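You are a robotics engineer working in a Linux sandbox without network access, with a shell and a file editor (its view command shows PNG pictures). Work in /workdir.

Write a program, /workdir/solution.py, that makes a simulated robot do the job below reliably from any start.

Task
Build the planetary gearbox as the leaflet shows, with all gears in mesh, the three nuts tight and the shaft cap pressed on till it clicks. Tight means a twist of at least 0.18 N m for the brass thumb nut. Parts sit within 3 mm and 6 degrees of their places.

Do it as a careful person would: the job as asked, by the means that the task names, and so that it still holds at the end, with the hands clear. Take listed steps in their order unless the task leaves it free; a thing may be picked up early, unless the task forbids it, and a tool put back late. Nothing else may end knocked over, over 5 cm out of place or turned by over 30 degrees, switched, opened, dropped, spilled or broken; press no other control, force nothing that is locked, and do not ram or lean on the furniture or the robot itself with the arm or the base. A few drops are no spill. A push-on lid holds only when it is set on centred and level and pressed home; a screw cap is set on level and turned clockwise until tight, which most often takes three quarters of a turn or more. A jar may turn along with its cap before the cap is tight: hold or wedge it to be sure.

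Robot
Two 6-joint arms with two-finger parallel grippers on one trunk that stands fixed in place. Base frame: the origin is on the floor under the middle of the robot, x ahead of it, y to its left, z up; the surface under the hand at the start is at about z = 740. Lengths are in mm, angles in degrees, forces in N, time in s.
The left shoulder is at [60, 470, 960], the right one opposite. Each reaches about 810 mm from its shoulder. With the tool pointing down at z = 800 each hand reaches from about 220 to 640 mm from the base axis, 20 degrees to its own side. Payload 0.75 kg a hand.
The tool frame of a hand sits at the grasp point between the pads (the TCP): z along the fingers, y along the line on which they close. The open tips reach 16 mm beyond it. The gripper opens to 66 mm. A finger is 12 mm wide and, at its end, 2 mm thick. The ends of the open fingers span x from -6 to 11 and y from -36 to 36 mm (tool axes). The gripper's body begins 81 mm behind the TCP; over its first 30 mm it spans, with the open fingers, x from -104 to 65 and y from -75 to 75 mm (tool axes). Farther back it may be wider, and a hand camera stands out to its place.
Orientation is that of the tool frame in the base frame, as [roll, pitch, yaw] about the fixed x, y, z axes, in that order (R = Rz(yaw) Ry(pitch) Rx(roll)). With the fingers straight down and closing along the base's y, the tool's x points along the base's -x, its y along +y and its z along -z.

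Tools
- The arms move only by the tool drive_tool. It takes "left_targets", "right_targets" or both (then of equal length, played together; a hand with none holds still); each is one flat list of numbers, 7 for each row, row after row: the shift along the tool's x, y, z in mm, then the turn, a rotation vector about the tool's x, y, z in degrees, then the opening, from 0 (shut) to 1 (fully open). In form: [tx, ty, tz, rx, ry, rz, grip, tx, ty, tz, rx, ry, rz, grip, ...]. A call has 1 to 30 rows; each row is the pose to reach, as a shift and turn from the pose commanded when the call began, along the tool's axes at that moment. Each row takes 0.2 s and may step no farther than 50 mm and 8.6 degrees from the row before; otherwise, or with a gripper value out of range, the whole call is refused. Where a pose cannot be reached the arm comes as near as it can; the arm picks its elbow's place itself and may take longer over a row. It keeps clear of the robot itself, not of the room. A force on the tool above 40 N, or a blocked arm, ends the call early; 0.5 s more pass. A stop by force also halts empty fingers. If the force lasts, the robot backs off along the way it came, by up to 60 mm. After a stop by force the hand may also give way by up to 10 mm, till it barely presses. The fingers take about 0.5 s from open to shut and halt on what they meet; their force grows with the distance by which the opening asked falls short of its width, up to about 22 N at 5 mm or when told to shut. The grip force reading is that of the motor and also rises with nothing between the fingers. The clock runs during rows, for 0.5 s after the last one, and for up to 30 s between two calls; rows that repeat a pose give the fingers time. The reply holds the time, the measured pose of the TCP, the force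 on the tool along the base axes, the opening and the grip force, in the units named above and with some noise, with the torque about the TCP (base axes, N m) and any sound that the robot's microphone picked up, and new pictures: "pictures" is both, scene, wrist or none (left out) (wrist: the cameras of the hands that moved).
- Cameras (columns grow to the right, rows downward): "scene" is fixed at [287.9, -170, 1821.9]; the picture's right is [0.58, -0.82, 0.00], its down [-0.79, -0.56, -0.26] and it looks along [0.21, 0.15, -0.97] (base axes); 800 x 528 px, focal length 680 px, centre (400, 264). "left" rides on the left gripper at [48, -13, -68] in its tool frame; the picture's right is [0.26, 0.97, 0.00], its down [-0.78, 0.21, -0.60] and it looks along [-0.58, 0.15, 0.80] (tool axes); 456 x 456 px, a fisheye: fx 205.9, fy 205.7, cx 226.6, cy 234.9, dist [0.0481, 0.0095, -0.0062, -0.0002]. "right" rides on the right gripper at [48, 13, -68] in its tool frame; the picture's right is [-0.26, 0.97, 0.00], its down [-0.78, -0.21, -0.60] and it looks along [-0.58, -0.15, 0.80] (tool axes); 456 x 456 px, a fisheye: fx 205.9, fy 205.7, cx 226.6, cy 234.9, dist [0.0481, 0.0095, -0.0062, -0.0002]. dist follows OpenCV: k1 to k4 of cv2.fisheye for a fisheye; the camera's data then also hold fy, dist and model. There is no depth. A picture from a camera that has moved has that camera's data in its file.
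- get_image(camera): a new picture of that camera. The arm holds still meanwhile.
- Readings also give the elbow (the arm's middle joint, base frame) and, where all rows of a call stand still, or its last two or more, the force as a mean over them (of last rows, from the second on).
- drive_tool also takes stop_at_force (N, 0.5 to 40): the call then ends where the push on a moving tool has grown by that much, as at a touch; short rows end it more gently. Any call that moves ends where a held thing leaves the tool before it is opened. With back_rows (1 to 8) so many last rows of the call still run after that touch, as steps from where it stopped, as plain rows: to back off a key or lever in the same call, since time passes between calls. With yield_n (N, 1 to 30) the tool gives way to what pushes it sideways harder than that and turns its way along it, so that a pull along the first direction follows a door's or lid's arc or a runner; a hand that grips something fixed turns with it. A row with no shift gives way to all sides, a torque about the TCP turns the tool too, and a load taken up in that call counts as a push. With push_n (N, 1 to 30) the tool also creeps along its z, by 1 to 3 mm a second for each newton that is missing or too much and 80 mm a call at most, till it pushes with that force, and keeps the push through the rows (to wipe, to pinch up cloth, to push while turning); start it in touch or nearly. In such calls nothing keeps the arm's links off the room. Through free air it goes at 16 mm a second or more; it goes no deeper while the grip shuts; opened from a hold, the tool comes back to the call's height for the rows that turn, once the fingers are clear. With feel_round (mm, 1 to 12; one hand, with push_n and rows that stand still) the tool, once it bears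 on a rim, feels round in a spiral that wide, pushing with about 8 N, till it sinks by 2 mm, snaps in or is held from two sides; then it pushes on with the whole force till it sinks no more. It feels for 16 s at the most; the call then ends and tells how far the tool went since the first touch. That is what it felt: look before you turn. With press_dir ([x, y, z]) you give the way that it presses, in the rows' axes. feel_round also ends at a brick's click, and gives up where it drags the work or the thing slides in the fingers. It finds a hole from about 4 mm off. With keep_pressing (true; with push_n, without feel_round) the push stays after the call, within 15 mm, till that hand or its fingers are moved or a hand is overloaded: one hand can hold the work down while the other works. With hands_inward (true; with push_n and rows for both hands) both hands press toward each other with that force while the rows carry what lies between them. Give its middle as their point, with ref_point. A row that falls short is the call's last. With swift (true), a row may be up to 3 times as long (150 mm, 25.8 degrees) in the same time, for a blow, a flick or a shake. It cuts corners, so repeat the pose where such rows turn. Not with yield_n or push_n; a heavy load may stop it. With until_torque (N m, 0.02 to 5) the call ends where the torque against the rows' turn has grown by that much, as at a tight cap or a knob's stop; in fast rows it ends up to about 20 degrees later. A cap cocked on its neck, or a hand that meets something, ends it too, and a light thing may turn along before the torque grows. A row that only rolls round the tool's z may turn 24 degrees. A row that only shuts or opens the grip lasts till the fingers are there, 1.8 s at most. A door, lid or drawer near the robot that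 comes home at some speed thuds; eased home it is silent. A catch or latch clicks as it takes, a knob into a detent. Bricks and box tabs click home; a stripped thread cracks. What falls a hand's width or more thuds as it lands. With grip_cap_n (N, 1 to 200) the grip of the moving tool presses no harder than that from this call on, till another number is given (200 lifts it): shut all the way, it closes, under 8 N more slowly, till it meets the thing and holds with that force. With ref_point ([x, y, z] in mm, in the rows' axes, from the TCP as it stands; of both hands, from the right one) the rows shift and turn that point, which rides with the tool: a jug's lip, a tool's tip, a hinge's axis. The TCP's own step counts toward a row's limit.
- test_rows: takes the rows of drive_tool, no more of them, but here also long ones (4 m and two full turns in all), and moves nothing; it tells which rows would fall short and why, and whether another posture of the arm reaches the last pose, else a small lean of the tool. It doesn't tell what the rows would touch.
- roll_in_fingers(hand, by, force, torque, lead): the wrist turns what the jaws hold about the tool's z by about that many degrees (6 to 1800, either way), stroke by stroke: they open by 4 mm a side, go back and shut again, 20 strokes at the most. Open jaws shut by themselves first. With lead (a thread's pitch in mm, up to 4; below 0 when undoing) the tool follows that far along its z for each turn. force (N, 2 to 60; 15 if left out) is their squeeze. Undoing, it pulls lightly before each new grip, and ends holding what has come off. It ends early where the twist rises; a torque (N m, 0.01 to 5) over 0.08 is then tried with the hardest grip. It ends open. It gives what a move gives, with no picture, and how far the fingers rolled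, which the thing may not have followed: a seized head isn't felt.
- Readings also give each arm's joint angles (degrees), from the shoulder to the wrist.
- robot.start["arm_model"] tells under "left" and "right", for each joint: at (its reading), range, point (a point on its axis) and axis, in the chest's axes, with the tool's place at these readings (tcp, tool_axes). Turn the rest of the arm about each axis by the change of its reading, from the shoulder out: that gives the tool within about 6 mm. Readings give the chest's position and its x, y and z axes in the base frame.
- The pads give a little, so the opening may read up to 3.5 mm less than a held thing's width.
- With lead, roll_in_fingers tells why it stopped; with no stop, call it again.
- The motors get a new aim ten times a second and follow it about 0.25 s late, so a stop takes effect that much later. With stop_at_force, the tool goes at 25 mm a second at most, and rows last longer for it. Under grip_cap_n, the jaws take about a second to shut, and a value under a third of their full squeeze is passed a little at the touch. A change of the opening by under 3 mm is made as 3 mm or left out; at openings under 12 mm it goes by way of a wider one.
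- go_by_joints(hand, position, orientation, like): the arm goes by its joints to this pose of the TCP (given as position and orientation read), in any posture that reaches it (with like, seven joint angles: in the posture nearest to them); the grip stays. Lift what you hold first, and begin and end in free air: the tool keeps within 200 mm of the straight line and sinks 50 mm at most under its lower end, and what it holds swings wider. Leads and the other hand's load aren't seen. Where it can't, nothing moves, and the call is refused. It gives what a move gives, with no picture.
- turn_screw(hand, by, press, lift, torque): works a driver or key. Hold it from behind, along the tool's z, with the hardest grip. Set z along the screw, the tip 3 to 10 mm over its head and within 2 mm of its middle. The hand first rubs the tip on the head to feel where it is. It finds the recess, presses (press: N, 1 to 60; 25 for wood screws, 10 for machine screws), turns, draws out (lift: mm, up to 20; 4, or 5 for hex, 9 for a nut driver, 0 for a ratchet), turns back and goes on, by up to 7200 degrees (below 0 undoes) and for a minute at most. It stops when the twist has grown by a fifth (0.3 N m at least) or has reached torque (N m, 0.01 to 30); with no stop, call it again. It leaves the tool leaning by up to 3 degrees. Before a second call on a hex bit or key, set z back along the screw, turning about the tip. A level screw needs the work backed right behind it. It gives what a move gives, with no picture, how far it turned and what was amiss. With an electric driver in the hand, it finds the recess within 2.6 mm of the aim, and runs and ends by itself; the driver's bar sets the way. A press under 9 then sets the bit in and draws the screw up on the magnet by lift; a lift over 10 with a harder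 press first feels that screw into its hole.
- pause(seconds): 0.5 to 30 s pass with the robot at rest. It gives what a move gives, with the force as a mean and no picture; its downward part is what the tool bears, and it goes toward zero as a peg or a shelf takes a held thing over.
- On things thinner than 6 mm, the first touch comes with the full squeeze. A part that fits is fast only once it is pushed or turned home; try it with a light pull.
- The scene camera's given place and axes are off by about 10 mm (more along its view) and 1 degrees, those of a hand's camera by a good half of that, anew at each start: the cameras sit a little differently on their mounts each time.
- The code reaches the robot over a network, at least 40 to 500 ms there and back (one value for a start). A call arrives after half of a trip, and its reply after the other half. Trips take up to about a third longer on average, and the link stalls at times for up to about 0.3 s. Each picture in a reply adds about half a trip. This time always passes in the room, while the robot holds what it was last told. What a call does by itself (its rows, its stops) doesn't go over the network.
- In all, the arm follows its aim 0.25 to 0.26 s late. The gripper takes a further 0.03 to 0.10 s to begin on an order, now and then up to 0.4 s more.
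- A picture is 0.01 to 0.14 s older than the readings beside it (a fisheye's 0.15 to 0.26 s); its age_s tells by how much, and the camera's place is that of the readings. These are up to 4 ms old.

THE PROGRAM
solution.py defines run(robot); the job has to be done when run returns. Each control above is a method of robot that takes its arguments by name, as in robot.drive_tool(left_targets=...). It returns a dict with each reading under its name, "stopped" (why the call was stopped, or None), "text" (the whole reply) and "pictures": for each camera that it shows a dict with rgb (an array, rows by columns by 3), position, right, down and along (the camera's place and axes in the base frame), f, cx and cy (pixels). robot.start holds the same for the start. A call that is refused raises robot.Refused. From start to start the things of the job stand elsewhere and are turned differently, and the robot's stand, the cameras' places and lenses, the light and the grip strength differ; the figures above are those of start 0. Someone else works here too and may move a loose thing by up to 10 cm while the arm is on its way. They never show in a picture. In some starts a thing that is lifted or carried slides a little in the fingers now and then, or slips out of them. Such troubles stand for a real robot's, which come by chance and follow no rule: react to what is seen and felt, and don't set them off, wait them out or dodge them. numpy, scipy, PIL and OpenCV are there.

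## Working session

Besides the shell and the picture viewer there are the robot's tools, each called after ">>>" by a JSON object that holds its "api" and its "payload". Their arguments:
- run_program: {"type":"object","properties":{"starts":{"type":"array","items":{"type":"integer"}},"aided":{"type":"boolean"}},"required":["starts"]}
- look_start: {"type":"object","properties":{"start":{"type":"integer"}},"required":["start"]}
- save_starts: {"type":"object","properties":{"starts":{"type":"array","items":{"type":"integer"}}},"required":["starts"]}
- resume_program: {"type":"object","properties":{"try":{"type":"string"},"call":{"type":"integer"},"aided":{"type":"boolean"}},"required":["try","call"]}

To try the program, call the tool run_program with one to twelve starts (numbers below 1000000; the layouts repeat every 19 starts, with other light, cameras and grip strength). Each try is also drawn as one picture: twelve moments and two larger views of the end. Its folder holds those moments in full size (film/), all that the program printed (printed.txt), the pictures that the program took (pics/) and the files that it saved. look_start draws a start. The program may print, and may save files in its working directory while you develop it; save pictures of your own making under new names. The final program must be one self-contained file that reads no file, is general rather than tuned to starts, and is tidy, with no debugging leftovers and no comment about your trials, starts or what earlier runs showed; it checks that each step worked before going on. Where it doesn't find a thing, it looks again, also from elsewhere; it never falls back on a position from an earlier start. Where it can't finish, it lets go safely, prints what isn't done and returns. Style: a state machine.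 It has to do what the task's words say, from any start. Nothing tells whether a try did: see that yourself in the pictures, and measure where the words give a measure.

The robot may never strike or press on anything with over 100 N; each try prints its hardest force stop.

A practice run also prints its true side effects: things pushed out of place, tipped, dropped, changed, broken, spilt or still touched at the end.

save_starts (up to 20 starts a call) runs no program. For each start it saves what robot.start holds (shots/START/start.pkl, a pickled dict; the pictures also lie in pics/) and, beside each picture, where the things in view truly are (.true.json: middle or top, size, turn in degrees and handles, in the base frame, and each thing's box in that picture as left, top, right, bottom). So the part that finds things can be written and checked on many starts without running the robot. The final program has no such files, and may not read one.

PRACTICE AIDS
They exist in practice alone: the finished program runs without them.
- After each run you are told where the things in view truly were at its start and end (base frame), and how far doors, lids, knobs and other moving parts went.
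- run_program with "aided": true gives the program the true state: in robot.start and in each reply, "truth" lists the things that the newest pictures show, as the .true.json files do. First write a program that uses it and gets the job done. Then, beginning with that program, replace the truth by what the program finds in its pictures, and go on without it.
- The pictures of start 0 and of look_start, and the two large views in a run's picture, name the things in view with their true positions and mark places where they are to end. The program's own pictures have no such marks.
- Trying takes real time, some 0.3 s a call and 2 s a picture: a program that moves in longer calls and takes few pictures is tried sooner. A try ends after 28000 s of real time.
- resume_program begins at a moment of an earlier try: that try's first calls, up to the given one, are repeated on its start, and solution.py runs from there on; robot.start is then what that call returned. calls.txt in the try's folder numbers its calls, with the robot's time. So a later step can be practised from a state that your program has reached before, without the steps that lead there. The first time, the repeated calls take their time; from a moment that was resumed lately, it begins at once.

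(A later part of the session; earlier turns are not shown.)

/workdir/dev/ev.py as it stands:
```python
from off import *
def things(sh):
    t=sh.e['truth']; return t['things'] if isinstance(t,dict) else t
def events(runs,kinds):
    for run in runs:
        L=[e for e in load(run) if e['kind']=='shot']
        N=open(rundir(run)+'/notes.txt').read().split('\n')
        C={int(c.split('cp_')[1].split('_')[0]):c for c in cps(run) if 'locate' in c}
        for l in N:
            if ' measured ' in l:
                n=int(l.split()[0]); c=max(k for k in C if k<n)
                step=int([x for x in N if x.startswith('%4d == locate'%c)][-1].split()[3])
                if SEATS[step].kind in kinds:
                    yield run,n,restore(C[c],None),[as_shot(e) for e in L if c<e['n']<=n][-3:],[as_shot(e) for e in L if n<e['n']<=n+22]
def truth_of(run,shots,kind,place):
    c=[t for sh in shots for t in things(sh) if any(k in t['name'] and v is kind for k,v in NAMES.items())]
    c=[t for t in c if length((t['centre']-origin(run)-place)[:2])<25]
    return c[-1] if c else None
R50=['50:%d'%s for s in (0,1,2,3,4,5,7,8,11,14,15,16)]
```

```bash
cd /workdir && cat src/d_arm.py src/e_plan.py
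```

```text
# --------------------------------------------------------------------------------------
# One arm: its true geometry, its moves and its camera
# --------------------------------------------------------------------------------------
FULL_GAP = 66.0
STILL = np.array([0.015, 0.03, 0.03, 0.08, 0.05, 0.15])
STIFFNESS = np.array([1.4, 4.3, 2.8, 0.45, 1.7, 0.15])
CROSSING_LEVEL, CROSSING_ROOM = 28.0, 13.0
BODY_FRONT, BODY_TOP = 200.0, 890.0
GRIPPER_CORNERS = np.array([(0, -75, -90, 1), (0, 75, -90, 1), (-104, 0, -96, 1), (0, 0, 0, 1)]).T
NO_LOAD = np.zeros((0, 3))
NO_DRUMS = np.zeros((0, 4))


class Trouble(Exception):
    """A move was stopped, or something is not as the step needs it."""


@functools.lru_cache(None)
def gripper_points(gap):
    """Points on the fingers, then on the underside of the gripper's body, in the tool frame."""
    sections = np.array([(-2, 8, 0, 2, 16), (-22, 18, 5, 25, -36), (-27, 28, 6, 31, -50), (-34, 28, 8, 30, -72)], float)
    depths = np.r_[16:-36:-3.5, -36:-73:-6]
    points = []
    for low, high, inner, outer, z in zip(*(np.interp(-depths, -sections[:, 4], column) for column in sections.T)):
        for x, y in ((low, inner), (low, (inner + outer) / 2), (low, outer), ((low + high) / 2, outer), (high, inner), (high, outer)):
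            points += [(x, y + gap / 2, z), (x, -y - gap / 2, z)]
    body = [(x, y, z) for x, z in ((-104, -96), (-92, -90), (-78, -84), (-60, -81), (-45, -81), (-96, -112), (-86, -128))
            for y in (-22, -11, 0, 11, 22)]
    body += [(x, y, -81) for x in (-30, 10) for y in range(-75, 76, 10)] + [(65, y, -81) for y in (-30, -15, 0, 15, 30)]
    return np.array(points, float), np.array(body, float)


def clearance(points, drums):
    """How near the points come to drums (x, y, top, radius) that stand on the table."""
    low, high = points.min(0), points.max(0)
    near = (drums[:, 2] > low[2] - 40) & (np.maximum(low[:2] - drums[:, :2], drums[:, :2] - high[:2]).max(1) < drums[:, 3] + 40)
    if not near.any():
        return 40.0
    drums = drums[near]
    aside = np.hypot(points[:, :1] - drums[:, 0], points[:, 1:2] - drums[:, 1]) - drums[:, 3]
    above = points[:, 2:] - drums[:, 2]
    return float(np.where((aside > 0) & (above > 0), np.hypot(aside, above), np.maximum(aside, above)).min())


def camera_pose(picture):
    axes = np.array([picture["right"], picture["down"], picture["along"]]).T
    return pose(picture["position"], Rotation.from_matrix(axes).as_matrix())


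def shoulder_load(joints):
    """The arm's weight on its shoulder joint, in units of the upper arm's."""
    return np.sin(np.radians(joints[1] + 11)) + 0.85 * np.sin(np.radians(joints[1] + joints[2])) + 0.1


def play_at(joints):
    """How far friction keeps each joint behind its aim."""
    return np.array([0.22, 0.13 + 0.38 * abs(shoulder_load(joints)), 0.55, 0.13, 0.12, 0.26])


def command_for(aim):
    """The pose to command, so that the arm sags to this aim of its joints."""
    return forward(aim - (0, 0.8 * shoulder_load(aim), 0.6, 0, 0.15, 0))


def row_count(first, second):
    """How many rows it takes from one set of joint angles to another."""
    step = twist_between(forward(first), forward(second))
    return max(length(step[:3]) / 8.0, length(step[3:]) / 47.0, abs(second - first).max() / 14.0)


def still_owed(owed, sent, sunk):
    """How far an arm has been sent down without sinking; below 0 while its play is not used up."""
    return max(owed + sent - sunk, 0.0 if sunk > 1.2 else -np.inf)


def ahead_of(tool):
    """The level direction in which the fingers point."""
    return unit(tool[:3, 2] * (1, 1, 0))


class Hand:
    """Poses are true ones in the frame of the work; joints are as they are read.

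    A joint lags behind its aim by its play. slack is the reading less the aim.
    """

    def __init__(self, robot, side):
        self.robot, self.side = robot, side
        self.sign = 1 if side == "left" else -1
        self.given_shoulder = pose((60.0, 470.0 * self.sign, 960.0))
        self.shoulder, self.offsets = self.given_shoulder, np.zeros(6)
        self.slack, self.opening = np.zeros(6), FULL_GAP
        self.reply = self.joints = self.partner = self.fingers = None
        self.read(robot.start)
        picture = robot.start["pictures"][side]
        self.lens = Lens(picture)
        self.given_mount = self.mount = inverse(self.tool) @ camera_pose(picture)
        self.sightings, self.heard = [], ""

    def read(self, reply):
        self.reply = reply
        axes = Rotation.from_euler("xyz", reply[self.side + "_orientation"], degrees=True).as_matrix()
        self.joints = backward(inverse(self.given_shoulder) @ pose(reply[self.side + "_position"], axes))

    @property
    def aim(self):
        return self.joints - self.slack

    @property
    def tool(self):
        return self.tool_at(self.joints)

    @property
    def gap(self):
        return self.reply[self.side + "_finger_gap"]

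    @property
    def lift(self):
        """The upward force on the tool."""
        return self.reply[self.side + "_force"][2]

    @property
    def twist(self):
        """The torque on the tool about the upright."""
        return self.reply[self.side + "_ft_torque"][2]

    @property
    def idle(self):
        """How far the aim can be lowered before the shoulder follows."""
        return max(0.0, -(self.slack + play_at(self.joints))[1] * jacobian(self.joints)[5, 1] - 2)

    @property
    def side_of_wrist(self):
        return np.sign(self.joints[5])

    def tool_at(self, joints):
        return self.shoulder @ forward(joints + self.offsets)

    def joints_for(self, tool):
        joints = backward(inverse(self.shoulder) @ tool) - self.offsets
        joints[..., 5] = wrap(joints[..., 5])
        return joints

    def strain(self, tools):
        """How ill these poses of the tool suit the arm; infinite where it cannot take them."""
        joints = self.joints_for(tools)
        corners = self.given_shoulder @ inverse(self.shoulder) @ tools @ GRIPPER_CORNERS
        off_body = np.maximum(corners[..., 0, :] - BODY_FRONT, corners[..., 2, :] - BODY_TOP).min(-1)
        room = np.minimum(joint_room(joints), off_body / 2)
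        strain = (np.maximum(45 - joints[..., 2], 0) / 14) ** 2 + (np.maximum(28 - joints[..., 4], 0) / 8) ** 2
        strain += (np.maximum(12 - room, 0) / 4.5) ** 2 + (np.maximum(abs(joints[..., 3]) - 50, 0) / 30) ** 2
        strain += (np.maximum(125 - abs(joints[..., 5]), 0) / 60) ** 2
        return np.where(room > 1.5, strain, np.inf)

    def bearing_to(self, place):
        """The heading from the shoulder to a place."""
        return heading(np.asarray(place)[:2] - self.shoulder[:2, 3])

    def from_robot(self, place):
        """A place of the robot's base frame in the frame of the work."""
        return apply(self.shoulder @ inverse(self.given_shoulder), place)

    def within_reach(self, tool, bend=24.0, dip=70.0):
        """The pose, drawn toward the shoulder till the elbow is bent and the upper arm clear of its stop."""
        inward = -toward(self.bearing_to(tool[:3, 3]))
        for _ in range(150):
            joints = self.joints_for(tool)
            if joints[1] < dip and joints[2] > bend:
                break
            tool = shifted(tool, 3 * inward)
        return tool

    def view_pose(self, place, height, swing=20.0, lean=35.0):
        """A pose above the place with the camera looking down on it, or as near as the arm gets."""
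        axes = tool_axes(self.bearing_to(place) - self.sign * swing, lean)
        return self.within_reach(pose((place[0], place[1], height), axes), 28, 63)

    def park_pose(self):
        place = self.from_robot((390, 450 * self.sign, 1020))
        return self.view_pose(place, place[2], lean=25)

    # ----- pictures and calibration

    def shot(self, reply=None):
        picture = (reply or self.robot.get_image(camera=self.side))["pictures"][self.side]
        joints = backward(inverse(self.given_shoulder) @ camera_pose(picture) @ inverse(self.given_mount))
        return self.locate(Shot(picture["rgb"], self.lens, joints, self.gap))

    def locate(self, shot):
        shot.locate(self.tool_at(shot.joints) @ self.mount, self.mount)
        return shot

    def learn(self, shot, fit):
        """Refit shoulder, joint offsets and camera mount to all sightings of the base; return the worst miss."""
        spread = np.linalg.inv(fit.information + 1e-4 * np.eye(6)) + np.diag(np.square([0.1] * 3 + [0.4] * 3))
        self.sightings.append((shot.joints, inverse(shot.camera) @ fit.frame, np.linalg.cholesky(np.linalg.inv(spread)).T))
        finger_weight = np.linalg.cholesky(self.fingers.information + np.diag([2.0] * 3 + [0.01] * 3)).T

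        def model(change):
            return (nudged(self.shoulder, change[:6]), self.offsets + np.r_[0, change[6:11]],
                    nudged(self.mount, change[11:]))

        def misses(change):
            shoulder, offsets, mount = model(change)
            seen = [weight @ own_twist(shoulder @ forward(joints + offsets) @ mount @ base, np.eye(4))
                    for joints, base, weight in self.sightings]
            return np.concatenate([miss / np.sqrt(1 + length(miss) / 6) for miss in seen]
                                  + [shoulder[2, :2] / 0.005, [(shoulder[2, 3] + DISC_LEVEL - 960) / 12], offsets / 2.5,
                                     finger_weight @ twist_between(np.eye(4), self.fingers.frame @ inverse(mount))])
        for _ in range(3):
            now = misses(np.zeros(17))
            slopes = np.array([(misses(0.01 * step) - now) / 0.01 for step in np.eye(17)]).T
            self.shoulder, self.offsets, self.mount = model(-np.linalg.solve(slopes.T @ slopes + 1e-4 * np.eye(17),
                                                                             slopes.T @ now))
        return max(length((self.tool_at(joints) @ self.mount @ base)[:2, 3]) for joints, base, _ in self.sightings)

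    # ----- moves

    def send(self, aims, look=False, **options):
        """Drive through these aims of the joints. With look, return a picture from the last one."""
        steps = [self.aim]
        rest = 2 if row_count(self.aim, aims[-1]) < 0.5 else 4
        for aim in list(aims) + [aims[-1]] * rest * look:
            count = row_count(steps[-1], aim) / (3 if options.get("swift") else 1)
            steps += list(np.linspace(steps[-1], aim, int(count) + 2)[1:])
        for first in range(0, len(steps) - 1, 30):
            start, chunk = inverse(command_for(steps[first])), steps[first + 1:first + 31]
            moves = [start @ command_for(aim) for aim in chunk]
            rows = [float(value) for move in moves for value in (*move[:3, 3], *turn_of(move), self.opening / FULL_GAP)]
            if look and first + 31 >= len(steps):
                options["pictures"] = "wrist"
            reply = self.robot.drive_tool(**{self.side + "_targets": rows}, **options)
            for hand, aim in ((self, chunk[-1]), (self.partner, self.partner.aim)):
                hand.read(reply)
                hand.slack = np.zeros(6) if reply["stopped"] else wrap(hand.joints - aim)
            if "out of reach" in reply["text"]:
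                self.slack = np.clip(self.slack, -play_at(self.joints), play_at(self.joints))
            self.heard += " ".join(line for line in reply["text"].split("\n") if line.startswith("heard"))
            if reply["stopped"]:
                raise Trouble(reply["stopped"].split(";")[0])
        return self.shot(self.reply) if look else None

    def move(self, *tools, pace=25.0, look=False):
        """Go through these poses of the tool in free air, with the play of the joints taken up beforehand."""
        path = [self.joints] + [np.clip(self.joints_for(tool), JOINT_LOW, JOINT_HIGH) for tool in tools]
        aims, lead = [], -self.slack
        for here, goal in zip(path, path[1:]):
            lead = np.where(abs(goal - here) > STILL, np.sign(goal - here) * play_at(goal), lead)
            count = max(row_count(here, goal) * 1.1, length(forward(goal)[:3, 3] - forward(here)[:3, 3]) / pace)
            aims += list(np.linspace(here, goal, int(count) + 2)[1:] + lead)
        shot = self.send(aims, look)
        moved, play = self.joints - path[0], play_at(self.joints)
        nearby = np.where(abs(moved) > 0.6 * play, -np.sign(moved) * play, self.slack)
        self.slack = np.clip(np.where(abs(np.diff(path, axis=0)).sum(0) > 1.5, (self.slack - lead) / 2, nearby), -play, play)
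        return shot

    def lifted(self, tool, rise):
        return self.within_reach(raised(tool, rise), 19, 72) if rise else tool

    def is_clear(self, tool, drums, load, slack=0.0):
        placed = apply(tool, np.vstack([*gripper_points(round(self.opening)), load]))
        return placed[:, 2].min() > CROSSING_LEVEL - slack and clearance(placed, drums) > CROSSING_ROOM - slack

    def rise_to_clear(self, tool, drums, load=NO_LOAD):
        """By how much the gripper and its load must be lifted from this pose to be well clear of all drums."""
        return next((rise for rise in range(0, 200, 6) if self.is_clear(self.lifted(tool, rise), drums, load)), 200)

    def travel(self, goal, drums, load=NO_LOAD, look=False):
        """Rise till the gripper and its load clear all drums, cross over and come down to the goal."""
        tools = self.tool, goal
        rises = [self.rise_to_clear(tool, drums, load) for tool in tools]
        for _ in range(40):
            ends = np.clip(self.joints_for(np.array([self.lifted(*end) for end in zip(tools, rises)])), JOINT_LOW, JOINT_HIGH)
            if all(self.is_clear(self.tool_at(joints), drums, load, 3) for joints in np.linspace(*ends, 2 * int(row_count(*ends)) + 3)):
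                break
            rises[int(tools[1][2, 3] + rises[1] < tools[0][2, 3] + rises[0])] += 12
        up, down = ([self.lifted(tool, rise * share) for share in (0, 1 / 3, 2 / 3, 1)] if rise else [tool]
                    for tool, rise in zip(tools, rises))
        return self.move(*up[1:], *down[::-1], pace=40, look=look)

    def peek(self, tool, drums, load=NO_LOAD):
        """A picture from this pose, or from as far above it as is safe."""
        return self.travel(self.lifted(tool, self.rise_to_clear(tool, drums, load)), drums, load, look=True)

    def sweep(self, tools, opening, look=False, **options):
        """Set the fingers, then swing through these poses, of which the first is about the present one."""
        joints = self.joints_for(np.array(tools))
        self.opening = opening
        steps = np.diff(joints, axis=0)
        aims = joints[1:] + 1.1 * play_at(joints.mean(0)) * np.tanh(50 * steps / abs(steps).max(1, keepdims=True))
        return self.send([self.aim, *aims], look, swift=True, **options)

    def steered(self, point, shift, roll=0.0):
        """An aim that shifts a point of the tool: down by the arm, sideways by the wrist, which has little play."""
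        axes = self.tool[:3, :3]
        sway = np.radians(np.cross(axes.T, axes @ (point + (0, 0, WRIST_TO_TCP))))
        tilt = np.linalg.solve(sway[:2, :2].T, shift[:2] - roll * sway[2, :2])
        spin = np.r_[tilt, roll]
        aim = forward(self.aim) @ pose(-WRIST_TO_TCP * UP) @ pose(axes=turn(spin)) @ pose(WRIST_TO_TCP * UP)
        return backward(raised(aim, shift[2] - spin @ sway[:, 2]))

    def glide(self, point, shift, roll=0.0):
        """One small step of a point of the tool."""
        self.send([self.steered(point, shift, roll)])

    def jiggle(self, point, shift, radius, roll, phase):
        """Such a step, with a small circle round its end and a roll to and fro."""
        self.send([self.steered(point, shift + radius * toward(phase + angle), roll * np.sin(np.radians(angle)))
                   for angle in np.arange(60.0, 361.0, 60.0)] + [self.steered(point, shift)])

    def settle(self, point, spot, beyond=0.0):
        """Let a point of the tool down to the spot, and up to so far beyond it till it bears; return how far above the spot it is."""
        owed = -self.idle
        for _ in range(30):
            miss = spot - apply(self.tool, point)
            near = beyond and miss[2] > -2.5
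            if miss[2] > beyond - 0.8 or owed > (3 if near else 9):
                break
            down = float(np.clip(-0.55 * miss[2], 1.6, 5.0))
            self.glide(point, np.r_[0.6 * miss[:2] * (owed < 2), -down])
            above = (apply(self.tool, point) - spot)[2]
            owed = still_owed(owed, down, -miss[2] - above)
            if beyond and not near and above < 2.5:
                owed = min(owed, 1.0)
        return (apply(self.tool, point) - spot)[2]

    def press(self, point, force):
        """Bear straight down with a point of the tool that is in touch."""
        levers = np.degrees(jacobian(self.joints + self.offsets, point)[5]) / 1000
        lead = -force * levers / STIFFNESS
        goal = self.joints + lead + np.sign(lead) * play_at(self.joints) * (abs(lead) > 0.2)
        self.send([(self.aim + goal) / 2, goal, goal])

    def relax(self):
        """Stop pressing."""
        self.send([self.joints - self.slack / 2, self.joints])

    def grip(self, opening, look=False):
        self.opening = float(np.clip(opening, 0, FULL_GAP))
        return self.send([self.aim], look)


# --------------------------------------------------------------------------------------
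# Choosing hands, holds and places
# --------------------------------------------------------------------------------------
TAKING_ROOM, LEAVING_ROOM = 14.0, 7.0
RELAY_COST, NO_WAY_COST = 5.0, 40.0
FIRST_TURN, STROKE_GAP = 36.0, 42.0


class Carry:
    """A way to carry a part: the hand, its hold, where the part is to go, and whether that is only a place on the way."""

    def __init__(self, hand, hold, goal, cost):
        self.hand, self.hold, self.goal, self.cost = hand, hold, goal, cost
        self.held = self.taken = inverse(hold.tool)
        self.relay, self.source = False, None


def turned_goals(frame, period):
    """All poses in which a part that looks the same after this turn fills the frame."""
    return np.array([spun(frame, angle) for angle in np.arange(0.0, 359.0, period or 4.0)])


def posture(hand, tools):
    """What these poses cost: the arm's strain, an unhandy lean, a camera below the fingers, a slanting grip."""
    lean = np.degrees(np.arccos(np.clip(-tools[..., 2, 2], -1, 1)))
    return (hand.strain(tools) + ((lean - 36) / 17) ** 2 + (2.5 * np.maximum(0.25 - tools[..., 2, 0], 0)) ** 2
            + (tools[..., 2, 1] / 0.17) ** 2)


def crowding(tool, gap, drums, floor=TABLE):
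    """What it costs that the gripper comes this near to the drums and the floor."""
    fingers, body = (apply(tool, points) for points in gripper_points(round(gap)))
    room = min(fingers[:, 2].min() - floor + 5, body[:, 2].min() - min(BOARD, floor + 4) - 2, clearance(fingers, drums),
               clearance(fingers + 10 * UP, drums) - 3, clearance(body, drums) - 4)
    return 8.0 / room if room > 1.0 else 16.0 - 8.0 * room if room > -1.5 else np.inf


def ways_to_take(hand, part, drums):
    """(cost, hold) for the different ways in which this hand can take a part, the best first."""
    kind, kept = part.kind, {}
    floor = min(BOARD, apply(part.frame, kind.outline)[:, 2].min())
    drums, tools = np.vstack([drums, part.drums]), part.frame @ kind.tools
    costs = posture(hand, tools) + [hold.cost for hold in kind.holds] + sum(10 * (tools[:, :3, 1] @ line) ** 8 for line in part.failed_grips)
    sides = np.sign(hand.joints_for(tools)[:, 5])
    for index in np.argsort(costs)[:(costs < NO_WAY_COST).sum()]:
        hold = kind.holds[index]
        group = sides[index], hold.lean, hold.width, round(hold.azimuth % kind.period if kind.period else 0)
        least = kept.get(group, (np.inf,))[0]
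        if costs[index] + 0.6 < least:
            cost = costs[index] + crowding(tools[index], hold.width + TAKING_ROOM, drums, floor)
            if cost < least:
                kept[group] = cost, hold
    return sorted(kept.values(), key=lambda way: way[0])


def way_to_leave(hand, tool, width, goals, drums, side, twist=0.0, limit=NO_WAY_COST):
    """The cost and the goal at which a part is best let go, given the tool's pose in the part's frame.

    With twist, the hand must be able to turn the part on by that much.
    """
    ends = [goals @ pose(axes=about_z(angle)) @ tool for angle in {0.0, -twist}]
    sides = [np.sign(hand.joints_for(tools)[:, 5]) for tools in ends]
    costs = np.mean([posture(hand, tools) for tools in ends], 0) + 2.5 * (sides[0] != side)
    costs[sides[0] != sides[-1]] = np.inf
    best = limit, None
    for index in np.argsort(costs):
        if costs[index] + 0.3 >= best[0]:
            break
        cost = costs[index] + max(crowding(tools[index], width + LEAVING_ROOM, drums) for tools in ends)
        if cost < best[0]:
            best = cost, goals[index]
    return best


def best_carry(takings, part, goals, drums, twist=0.0, limit=NO_WAY_COST, seating=True):
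    """The best way to bring a part to one of the goals, or None. takings holds each hand's ways to take it."""
    best = None
    for hand, ways in takings.items():
        for cost, hold in ways:
            cost += seating * hold.wobble
            if cost >= limit:
                continue
            side = np.sign(hand.joints_for(part.frame @ hold.tool)[5])
            rest, goal = way_to_leave(hand, hold.tool, hold.width, goals, drums, side, twist, limit - cost)
            if goal is not None:
                best, limit = Carry(hand, hold, goal, cost + rest), cost + rest
    return best


def resting_poses(part, spot):
    """Poses in which a part can be laid down at a spot, each with all the poses that look like it."""
    kind = part.kind
    upright = [pose(spot + kind.depth * UP, about_z(angle)) for angle in np.arange(0.0, max(kind.period, 1), 30.0)]
    poses = [turned_goals(frame, kind.period if kind.period > 60 else 0) for frame in upright]
    if lean_of(part.frame) > 55:
        poses += [[pose(spot + kind.radius * UP, about_z(angle) @ part.frame[:3, :3]) @ pose(kind.depth / 2 * UP)]
                  for angle in np.arange(0.0, 360.0, 30.0)]
    return [np.array(frames) for frames in poses]


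def plan_carry(hands, part, goals, drums, twist, rests):
    """The best way to bring a part to a goal, or to a resting pose from which the rest of the way is easier."""
    takings = {hand: ways_to_take(hand, part, drums) for hand in hands}
    best = best_carry(takings, part, goals, drums, twist)
    least = min([ways[0][0] for ways in takings.values() if ways], default=np.inf) + RELAY_COST + 3
    for frames in rests:
        limit = best.cost if best else 2 * NO_WAY_COST
        if limit < least:
            break
        first = best_carry(takings, part, frames, drums, limit=min(NO_WAY_COST, limit - RELAY_COST - 2), seating=False)
        if first:
            resting = Part(part.kind, frames[0])
            second = best_carry({hand: ways_to_take(hand, resting, drums) for hand in hands}, resting, goals, drums, twist)
            first.cost += RELAY_COST + (second.cost if second else NO_WAY_COST + length(resting.place) / 20)
            if first.cost < limit:
                best, first.relay = first, True
    return best


def nut_tool(top, azimuth, lean):
    return pose(top) @ Hold(-6.5 * UP, azimuth, lean, 0.0).tool


def plan_strokes(hand, top, drums):
    """(cost, lean, first azimuth, last azimuth) of the best clockwise swing of this hand about a nut."""
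    best = np.inf, None, None, None
    azimuths = hand.bearing_to(top) + np.arange(110.0, -111.0, -2.0)
    for lean in LEANS:
        tools = np.array([nut_tool(top, azimuth, lean) for azimuth in azimuths])
        costs = posture(hand, tools)
        for index in np.flatnonzero(np.isfinite(costs)):
            costs[index] += crowding(tools[index], STROKE_GAP + 4, drums)
        costs[np.flatnonzero(abs(np.diff(hand.joints_for(tools)[:, 5])) > 90)] = np.inf
        for count in (24, 20, 16, 12):
            worst = np.lib.stride_tricks.sliding_window_view(costs, count).max(1) + 200 / count
            if worst.min() < best[0]:
                best = worst.min(), lean, azimuths[worst.argmin()], azimuths[worst.argmin() + count - 1]
    return best


def gripper_hull(tool, gap):
    fingers, body = gripper_points(round(gap))
    camera = [(x, y, -62) for x in (35, 65) for y in (-30, 0, 30)]
    return apply(tool, np.vstack([fingers[::5], camera, body, body - 35 * UP, body * (0.5, 0.5, 1) - 80 * UP]))


def plan_touch(hand, spots, drums, others=NO_LOAD):
    """(cost, tool) for pressing with shut fingers on the handiest of these spots, away from the other gripper's points."""
    tools = np.array([pose(spot - axes @ CORNER, axes) for spot in spots for swing in (-55, -35, -18, 18, 35, 55) for lean in LEANS[:-1]
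                      for axes in [tool_axes(hand.bearing_to(spot) + swing, lean)]])
    costs, best = hand.strain(tools) + ((1 + tools[:, 2, 2]) / 0.2) ** 2, (np.inf, None)
    for index in np.argsort(costs):
        if costs[index] + 0.3 >= best[0]:
            break
        apart = cdist(gripper_hull(tools[index], 3), others).min(initial=200.0)
        cost = costs[index] + crowding(tools[index], 3, drums) + (60 / (apart - 22) if apart > 24 else np.inf)
        if cost < best[0]:
            best = cost, tools[index]
    return best
```

```bash
cd /workdir && cat dev/ih2.py; cat dev/harness.py; cat dev/x55.py; cat src/a_geom.py | sed -n 1,160p
```

```text
from ev import *
E=pickle.load(open('ih.pkl','rb')); load('55:44')
MID={DOWEL:(0,0,-15),PLANET:(0,0,-7),BEARING:(0,0,-3.5),SUN:(0,0,8.5),RING:(0,0,-7),NUT:(0,0,-7),CAP:(0,0,-7.5),CRANK:(17,0,9)}
def old(shot,kind,held,taken,hold):
    frame,tool=shot.tool@held,shot.tool
    tilt = min(4.0, (kind.radius / 14) ** 2)
    spread = (0.01, 0.01, 4, 2, 2, 0.1) if kind is DOWEL else (tilt, tilt, 4, 2, 2, 1)
    expected = pose(frame[:3, 3], (tool @ taken)[:3, :3]) if not kind.period else None
    fit = fit_shape([shot], kind.shape, frame, spread, expected=expected)
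    if fit.share < 0.7:
        corner = tool @ pose(CORNER)
        starts = [start for pivot in ((0, -9, 9) if kind.radius > 15 else (0,)) for slide in (0, -4, 4)
                  for start in tooth_phases(kind, corner @ pose(axes=about_y(pivot)) @ inverse(corner) @ shifted(frame, slide * ahead_of(tool)))]
        other = max((fit_shape([shot], kind.shape, start, spread, (6, 4, 2.5, 1.5, 1.5)) for start in starts), key=lambda fit: fit.count)
        fit = other if other.count > 1.15 * fit.count else fit
    return (inverse(tool)@fit.frame if fit.share>.4 else held),fit.share
def make(sy=0.3,sz=3.0,sx=3.0):
  def new(shot,kind,held,taken,hold):
    tool=shot.tool; frame=tool@held
    tilt = min(4.0, (kind.radius / 14) ** 2)
    pivot=pose(hold[0],about_z(hold[1]))
    spread=(min(tilt,1.5),tilt*1.3,4,sx,sy,sz)
    def f(start,reaches=(4,2.5,1.5,1.5)): return fit_shape([shot],kind.shape,start,spread,reaches,expected=tool@taken,pivot=pivot)
    fit=f(frame)
    if fit.share<.7:
        starts=[s for a in ((0,-9,9) if kind.radius>15 else (0,)) for sl in ((0,0,0),(-4,0,0),(4,0,0),(0,0,-5),(0,0,-10)) for s in tooth_phases(kind,frame@pivot@pose(sl,about_y(a))@inverse(pivot))]
        other=max((f(s,(6,4,2.5,1.5,1.5)) for s in starts),key=lambda fit:fit.count)
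        fit = other if other.count > 1.15 * fit.count else fit
    return (inverse(tool)@fit.frame if fit.share>.4 else held),fit.share
  return new
def errors(fn,kinds=None):
    rows={}
    for e in E:
        kind=SEATS[e['step']].kind
        if kind is COVER or kinds and kind not in kinds or kind is CRANK and e['hold'][3]<20: continue
        held=e['held']
        for s in e.setdefault('shots',[as_shot(x) for x in e['S']]): held,share=fn(s,kind,held,e['taken'],e['hold'])
        est=apply(s.tool@held,MID[kind])-e['base'][:3,3]
        true=np.array(e['true']['centre'],float)-np.r_[e['ref']['centre'][:2],758.0]
        d=est-true; a=ahead_of(s.tool)
        rows.setdefault(kind.name,[]).append((d@a,d@np.cross(UP,a)*(1 if s.side=='left' else -1),d[2],share,lean_of(s.tool@held)-e['true']['tilt'],e['run'],e['n'],e['low']))
        del e['shots']
    return rows
def report(rows):
    for k,R in rows.items():
        A=np.array([r[:5] for r in R]); m=np.median(A,0)
        print('%-12s n%3d'%(k,len(R)),'med',m,'q90|dev|',np.quantile(abs(A-m)[:,:3],.9,0),'max',abs(A-m)[:,:3].max(0))
if __name__=='__main__':
    for name,fn in (('old',old),('new',make())):
        print(name); rows=errors(fn); report(rows); pickle.dump(rows,open('ih_%s.pkl'%name,'wb'))


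# ---------------- development harness ----------------
import gzip, pickle, os, time, traceback
np.set_printoptions(precision=2, suppress=True, linewidth=200)
LOG = []
NOTES = []


def note(*a):
    NOTES.append('%4d ' % Spy.calls + ' '.join(str(np.round(x, 2)) if isinstance(x, (float, np.ndarray, np.floating)) else str(x) for x in a))


class Spy:
    calls = 0
    truth = None

    def __init__(self, robot):
        self.robot = robot
        self.start = robot.start
        self.Refused = robot.Refused
        Spy.truth = robot.start.get('truth')

    def __getattr__(self, name):
        if name.startswith('__'):
        def call(**k):
            r = getattr(self.robot, name)(**k)
            Spy.calls += 1
            if r.get('truth'):
                Spy.truth = r['truth']
            LOG.append(dict(kind='call', n=Spy.calls, name=name, k=k, r={a: b for a, b in r.items() if a != 'pictures'}))
            return r
        return call


_shot = Hand.shot


def settle_entry(e):
    e['marks'] = [apply(m[1], edges_in_view(e['shot'], *m)[:, :3]).astype(np.float32) if isinstance(m, tuple) else m for m in e['marks']]
    del e['shot']


def _logged(self, reply=None):
    s = _shot(self, reply)
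    s.n = Spy.calls
    LOG.append(dict(kind='shot', n=Spy.calls, side=self.side, jpg=cv2.imencode('.jpg', s.rgb.astype(np.uint8), [cv2.IMWRITE_JPEG_QUALITY, 97, cv2.IMWRITE_JPEG_SAMPLING_FACTOR, cv2.IMWRITE_JPEG_SAMPLING_FACTOR_444])[1], joints=s.joints, gap=s.gap,
                    camera=s.camera, mount=s.mount, truth=Spy.truth, marks=[], shot=s))
    s.marks = LOG[-1]['marks']
    for e in [e for e in LOG if 'shot' in e][:-24]:
        settle_entry(e)
    return s


Hand.shot = _logged


def checkpoint(name, state):
    hands = [h for h in (state.values() if isinstance(state, dict) else vars(state).values()) if isinstance(h, Hand)]
    for h in (state.get('hands', []) if isinstance(state, dict) else getattr(state, 'hands', [])):
        hands.append(h)

    class P(pickle.Pickler):
        def persistent_id(self, o):
            if isinstance(o, Spy):
                return 'robot'
            if isinstance(o, Lens):
                return 'lens'
            if isinstance(o, Seat):
                return 'seat %d' % SEATS.index(o)
            if isinstance(o, Kind):
                return 'class ' + [k for k, v in globals().items() if v is o][0]
            if isinstance(o, type) and o.__name__ in globals() and globals()[o.__name__] is o and o.__module__ == __name__:
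                return 'class ' + o.__name__
    with gzip.open(f'cp_{name}.pkl', 'wb', 1) as f:
        P(f).dump((Spy.calls, state))


def restore(path, robot):
    lens = Lens(pickle.load(open('/workdir/shots/0/start.pkl', 'rb'))['pictures']['left'])

    class U(pickle.Unpickler):
        def persistent_load(self, i):
            return robot if i == 'robot' else lens if i == 'lens' else SEATS[int(i[5:])] if i.startswith('seat') else globals()[i[6:]]
    Spy.calls, state = U((gzip.open if open(path, 'rb').read(2) == b'\x1f\x8b' else open)(path, 'rb')).load()
    return state


def truths(name):
    th = Spy.truth['things'] if isinstance(Spy.truth, dict) else Spy.truth
    return [t for t in th if name in t['name']]


STOP_AT = 99
MAX_SETBACKS = 99
_print = print


def print(*a):
    note('PRINT', *a)


class Enough(Exception):
    pass


def dev_hook(job, state):
    name = state.__name__
    if name in ('choose', 'tighten', 'press_cap', 'search', 'finish', 'survey', 'hover', 'check', 'locate'):
        checkpoint(f'{Spy.calls}_{name}', job)
        flush()
    if name == 'choose' and job.step >= STOP_AT or job.setbacks > MAX_SETBACKS:
        checkpoint(f'{Spy.calls}_end_{name}', job)
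        raise Enough()


def flush():
    open('notes.txt', 'w').write('\n'.join(NOTES) + '\n')


def main(robot):
    job = Job(robot)
    job.run(job.calibrate)


def run(robot):
    t0 = time.time()
    try:
        main(Spy(robot))
    except Enough:
        pass
    except Exception:
        NOTES.append(traceback.format_exc())
        _print(traceback.format_exc()[-600:])
    for e in LOG:
        if 'shot' in e:
            settle_entry(e)
    pickle.dump(LOG, open('log.pkl', 'wb'))
    open('notes.txt', 'w').write('\n'.join(NOTES) + '\n')
    _print([l for l in NOTES if '==' in l][-1:], sum('!!' in l for l in NOTES), 'setbacks', 'calls', Spy.calls, 'real', round(time.time() - t0), 'cpu', round(time.process_time()))
MAX_SETBACKS = 5
def main(robot):
    Job.tighten = lambda self: self.advance
    Job.tighten.__name__ = 'tighten'
    job = Job(robot)
    return job.run(job.calibrate)
import collections
import functools

import cv2
import numpy as np
from scipy import ndimage
from scipy.spatial import ConvexHull
from scipy.spatial.distance import cdist
from scipy.spatial.transform import Rotation

# --------------------------------------------------------------------------------------
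# Poses (4 x 4 matrices, mm and degrees) and the kinematics of an arm
# --------------------------------------------------------------------------------------
UP = np.array([0.0, 0.0, 1.0])
UPPER_ARM = np.array([59.55, 0.0, 300.0])
FOREARM = 300.0
WRIST_TO_TCP = 199.75
JOINT_LOW = np.array([-170.0, -100.0, 16.0, -170.0, 7.0, -172.0])
JOINT_HIGH = np.array([170.0, 72.0, 170.0, 170.0, 122.0, 172.0])


def turn(vector):
    """The rotation matrix of a rotation vector."""
    return cv2.Rodrigues(np.radians(np.asarray(vector, float)))[0]


def turn_of(matrix):
    """The rotation vector of a rotation matrix."""
    return Rotation.from_matrix(matrix[:3, :3]).as_rotvec(degrees=True)


def about_z(angle):
    c, s = np.cos(np.radians(angle)), np.sin(np.radians(angle))
    return np.array([[c, -s, 0.0], [s, c, 0.0], [0.0, 0.0, 1.0]])


def about_y(angle):
    c, s = np.cos(np.radians(angle)), np.sin(np.radians(angle))
    return np.array([[c, 0.0, s], [0.0, 1.0, 0.0], [-s, 0.0, c]])


def pose(place=(0, 0, 0), axes=None):
    result = np.eye(4)
    result[:3, 3] = place
    if axes is not None:
        result[:3, :3] = axes
    return result


def inverse(frame):
    return pose(-frame[:3, :3].T @ frame[:3, 3], frame[:3, :3].T)


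def apply(frame, points):
    return np.asarray(points, float) @ frame[:3, :3].T + frame[:3, 3]


def nudged(frame, twist):
    """The frame turned about its origin by twist[:3] and shifted by twist[3:]."""
    return pose(frame[:3, 3] + twist[3:], turn(twist[:3]) @ frame[:3, :3])


def twist_between(first, second):
    return np.r_[turn_of(second[:3, :3] @ first[:3, :3].T), second[:3, 3] - first[:3, 3]]


def shifted(frame, shift):
    return pose(frame[:3, 3] + shift, frame[:3, :3])


def raised(frame, height):
    return shifted(frame, height * UP)


def spun(frame, angle):
    """The frame turned about its own z."""
    return frame @ pose(axes=about_z(angle))


def wrap(angle, period=360.0):
    return (angle + period / 2) % period - period / 2


def length(vector):
    return float(np.linalg.norm(vector))


def unit(vector):
    return vector / (np.linalg.norm(vector, axis=-1, keepdims=True) + 1e-12)


def heading(vector):
    return float(np.degrees(np.arctan2(vector[1], vector[0])))


def toward(angle):
    """Level unit vectors with these headings."""
    angle = np.radians(angle)
    return np.stack([np.cos(angle), np.sin(angle), np.zeros_like(angle)], -1)


def levelled(frame):
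    """The frame stood upright."""
    return pose(frame[:3, 3], turn(unit(np.cross(frame[:3, 2], UP)) * lean_of(frame)) @ frame[:3, :3])


def yaw_of(frame):
    return heading(levelled(frame)[:, 0])


def lean_of(frame):
    return float(np.degrees(np.arccos(np.clip(frame[2, 2], -1, 1))))


def tool_axes(azimuth, lean, camera_up=True):
    """Fingers leaning from straight down toward the azimuth, closing along a level line."""
    return about_z(azimuth) @ about_y(180 - lean) @ about_z(180 * camera_up)


def forward(joints):
    """The tool's pose, seen from the shoulder."""
    upper = about_z(joints[0]) @ about_y(joints[1])
    fore = upper @ about_y(joints[2])
    tool = fore @ about_z(joints[3]) @ about_y(joints[4]) @ about_z(joints[5])
    return pose(upper @ UPPER_ARM + FOREARM * fore[:, 2] + WRIST_TO_TCP * tool[:, 2], tool)


def backward(tool):
    """The joints for tool poses seen from the shoulder; a straight elbow where it is too far."""
    x, y, z = np.moveaxis(tool[..., :3, 3] - WRIST_TO_TCP * tool[..., :3, 2], -1, 0)
    upper, crook = length(UPPER_ARM), np.arctan2(UPPER_ARM[0], UPPER_ARM[2])
    bend = np.arccos(np.clip((x * x + y * y + z * z - upper ** 2 - FOREARM ** 2) / (2 * upper * FOREARM), -1, 1))
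    waist = np.arctan2(y, x)
    shoulder = np.arctan2(np.hypot(x, y), z) - np.arctan2(FOREARM * np.sin(bend), upper + FOREARM * np.cos(bend)) - crook
    pitch = (shoulder + bend + crook)[..., None]
    out = np.cos(waist)[..., None] * tool[..., 0, :3] + np.sin(waist)[..., None] * tool[..., 1, :3]
    aside = np.cos(waist)[..., None] * tool[..., 1, :3] - np.sin(waist)[..., None] * tool[..., 0, :3]
    across = np.cos(pitch) * out - np.sin(pitch) * tool[..., 2, :3]
    along = np.sin(pitch) * out + np.cos(pitch) * tool[..., 2, :3]
    return np.degrees(np.stack([waist, shoulder, bend + crook, np.arctan2(aside[..., 2], across[..., 2]),
                                np.arccos(np.clip(along[..., 2], -1, 1)), np.arctan2(along[..., 1], -along[..., 0])], -1))


def joint_room(joints):
    """How far the joints stay inside their ranges (below 0: outside)."""
    return np.minimum(joints - JOINT_LOW, JOINT_HIGH - joints).min(-1)


def jacobian(joints, point=(0, 0, 0)):
    """Turn (degrees) and shift of a point of the tool per degree of each joint, seen from the shoulder."""
    upper = about_z(joints[0]) @ about_y(joints[1])
    fore = upper @ about_y(joints[2])
    tool = forward(joints)
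    elbow = upper @ UPPER_ARM
    wrist = elbow + FOREARM * fore[:, 2]
    axes = np.array([UP, upper[:, 1], upper[:, 1], fore[:, 2], fore @ about_z(joints[3])[:, 1], tool[:3, 2]])
    arms = apply(tool, point) - np.array([0 * UP, 0 * UP, elbow, wrist, wrist, wrist])
    return np.vstack([axes.T, np.radians(np.cross(axes, arms)).T])
```

```bash
cd /workdir && cat dev/off.py dev/ih.py; cat nt.sh
```

```text
import sys,pickle,time,glob,os
sys.path.insert(0,'/workdir/dev')
for f in sorted(glob.glob('/workdir/src/[a-z]_*.py'))+['/workdir/dev/harness.py']: exec(compile(open(f).read(),f,'exec'))
exec(open('/workdir/dev/lib.py').read().split("'exec'))\n",1)[1])
exec(open('/workdir/dev/sv.py').read().split("\n",1)[1])
def rundir(run): return glob.glob('/workdir/runs/%03d_start%s'%(int(run.split(':')[0]),run.split(':')[1]))[0]
def cps(run): return sorted(glob.glob(rundir(run)+'/cp_*'),key=lambda f:int(f.split('cp_')[1].split('_')[0]))
def cp(run,n): return restore(glob.glob(rundir(run)+'/cp_%s*'%(n if isinstance(n,str) else '%d_'%n))[0],None)
def flushnotes():
    print('\n'.join(NOTES)); NOTES.clear()
print=_print
from ev import *
import re
# collect in-hand events into a cache
R=['55:%d'%s for s in (38,39,41,43,46,47,49,50,51,54,55)]+['50:%d'%s for s in (0,1,2,3,4,5,7,11,14,15,16)]
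out=[]
for run in R:
    L=[e for e in load(run) if e['kind']=='shot']; N=open(rundir(run)+'/notes.txt').read().split('\n')
    ins={int(l.split()[0]) for l in N if '== insert' in l}
    for f in cps(run):
        if not f.endswith('_hover.pkl'): continue
        job=restore(f,None); n=Spy.calls
        S=[e for e in L if n<e['n']<=n+5][:2]
        if len(S)<2 or S[1]['n'] not in ins: continue
        shots=[as_shot(e) for e in S]; work=job.work
        if not hasattr(work,'edges'): work.edges=NO_DRUMS
        work.anchor(shots[0]); work.follow([shots[0]]); work.anchor(shots[1],reaches=(6,4,2.5,1.5,1.5))
        kind=job.part.kind; th=things(shots[1]); O=origin(run)
        est=shots[1].tool@job.carry.held
        c=[t for t in th if any(k in t['name'] and v is kind for k,v in NAMES.items()) and t['centre'][2]>783+(kind is NUT)*33 -(job.step==3)*12 and length((np.array(t['centre'])-O-est[:3,3])[:2])<28]
        c=sorted(c,key=lambda t:-t['centre'][2])
        ref=[t for sh in shots for t in things(sh) if ('base' in t['name'] or 'bearing' in t['name'] and t['centre'][2]<769) and length((np.array(t['centre'])-O)[:2])<12]
        if not ref and job.step<4: ref=[dict(centre=O)]
        if not c or not ref: continue
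        low=[l for l in N if 'lowered' in l and int(l.split()[0])>n][0]
        for e in S: e['marks']=[]
        out.append(dict(run=run,n=n,step=job.step,S=S,held=job.carry.held,taken=job.carry.taken,hold=(job.carry.hold.point,job.carry.hold.azimuth,job.carry.hold.lean,job.carry.hold.width),
            base=work.base,mouth=work.seat_frames(job.seat)[0],true=c[0],ref=ref[-1],things=th,low=low))
    NOTES.clear(); print(run,len(out),flush=True)
pickle.dump(out,open('ih.pkl','wb'))
#!/bin/bash
# nt.sh RUN START [width]
grep -v -e ' base ' -e seated -e 'in hand' -e ' near ' -e ' level ' /workdir/runs/$(printf %03d $1)_start$2/notes.txt | cut -c1-${3:-300}
```

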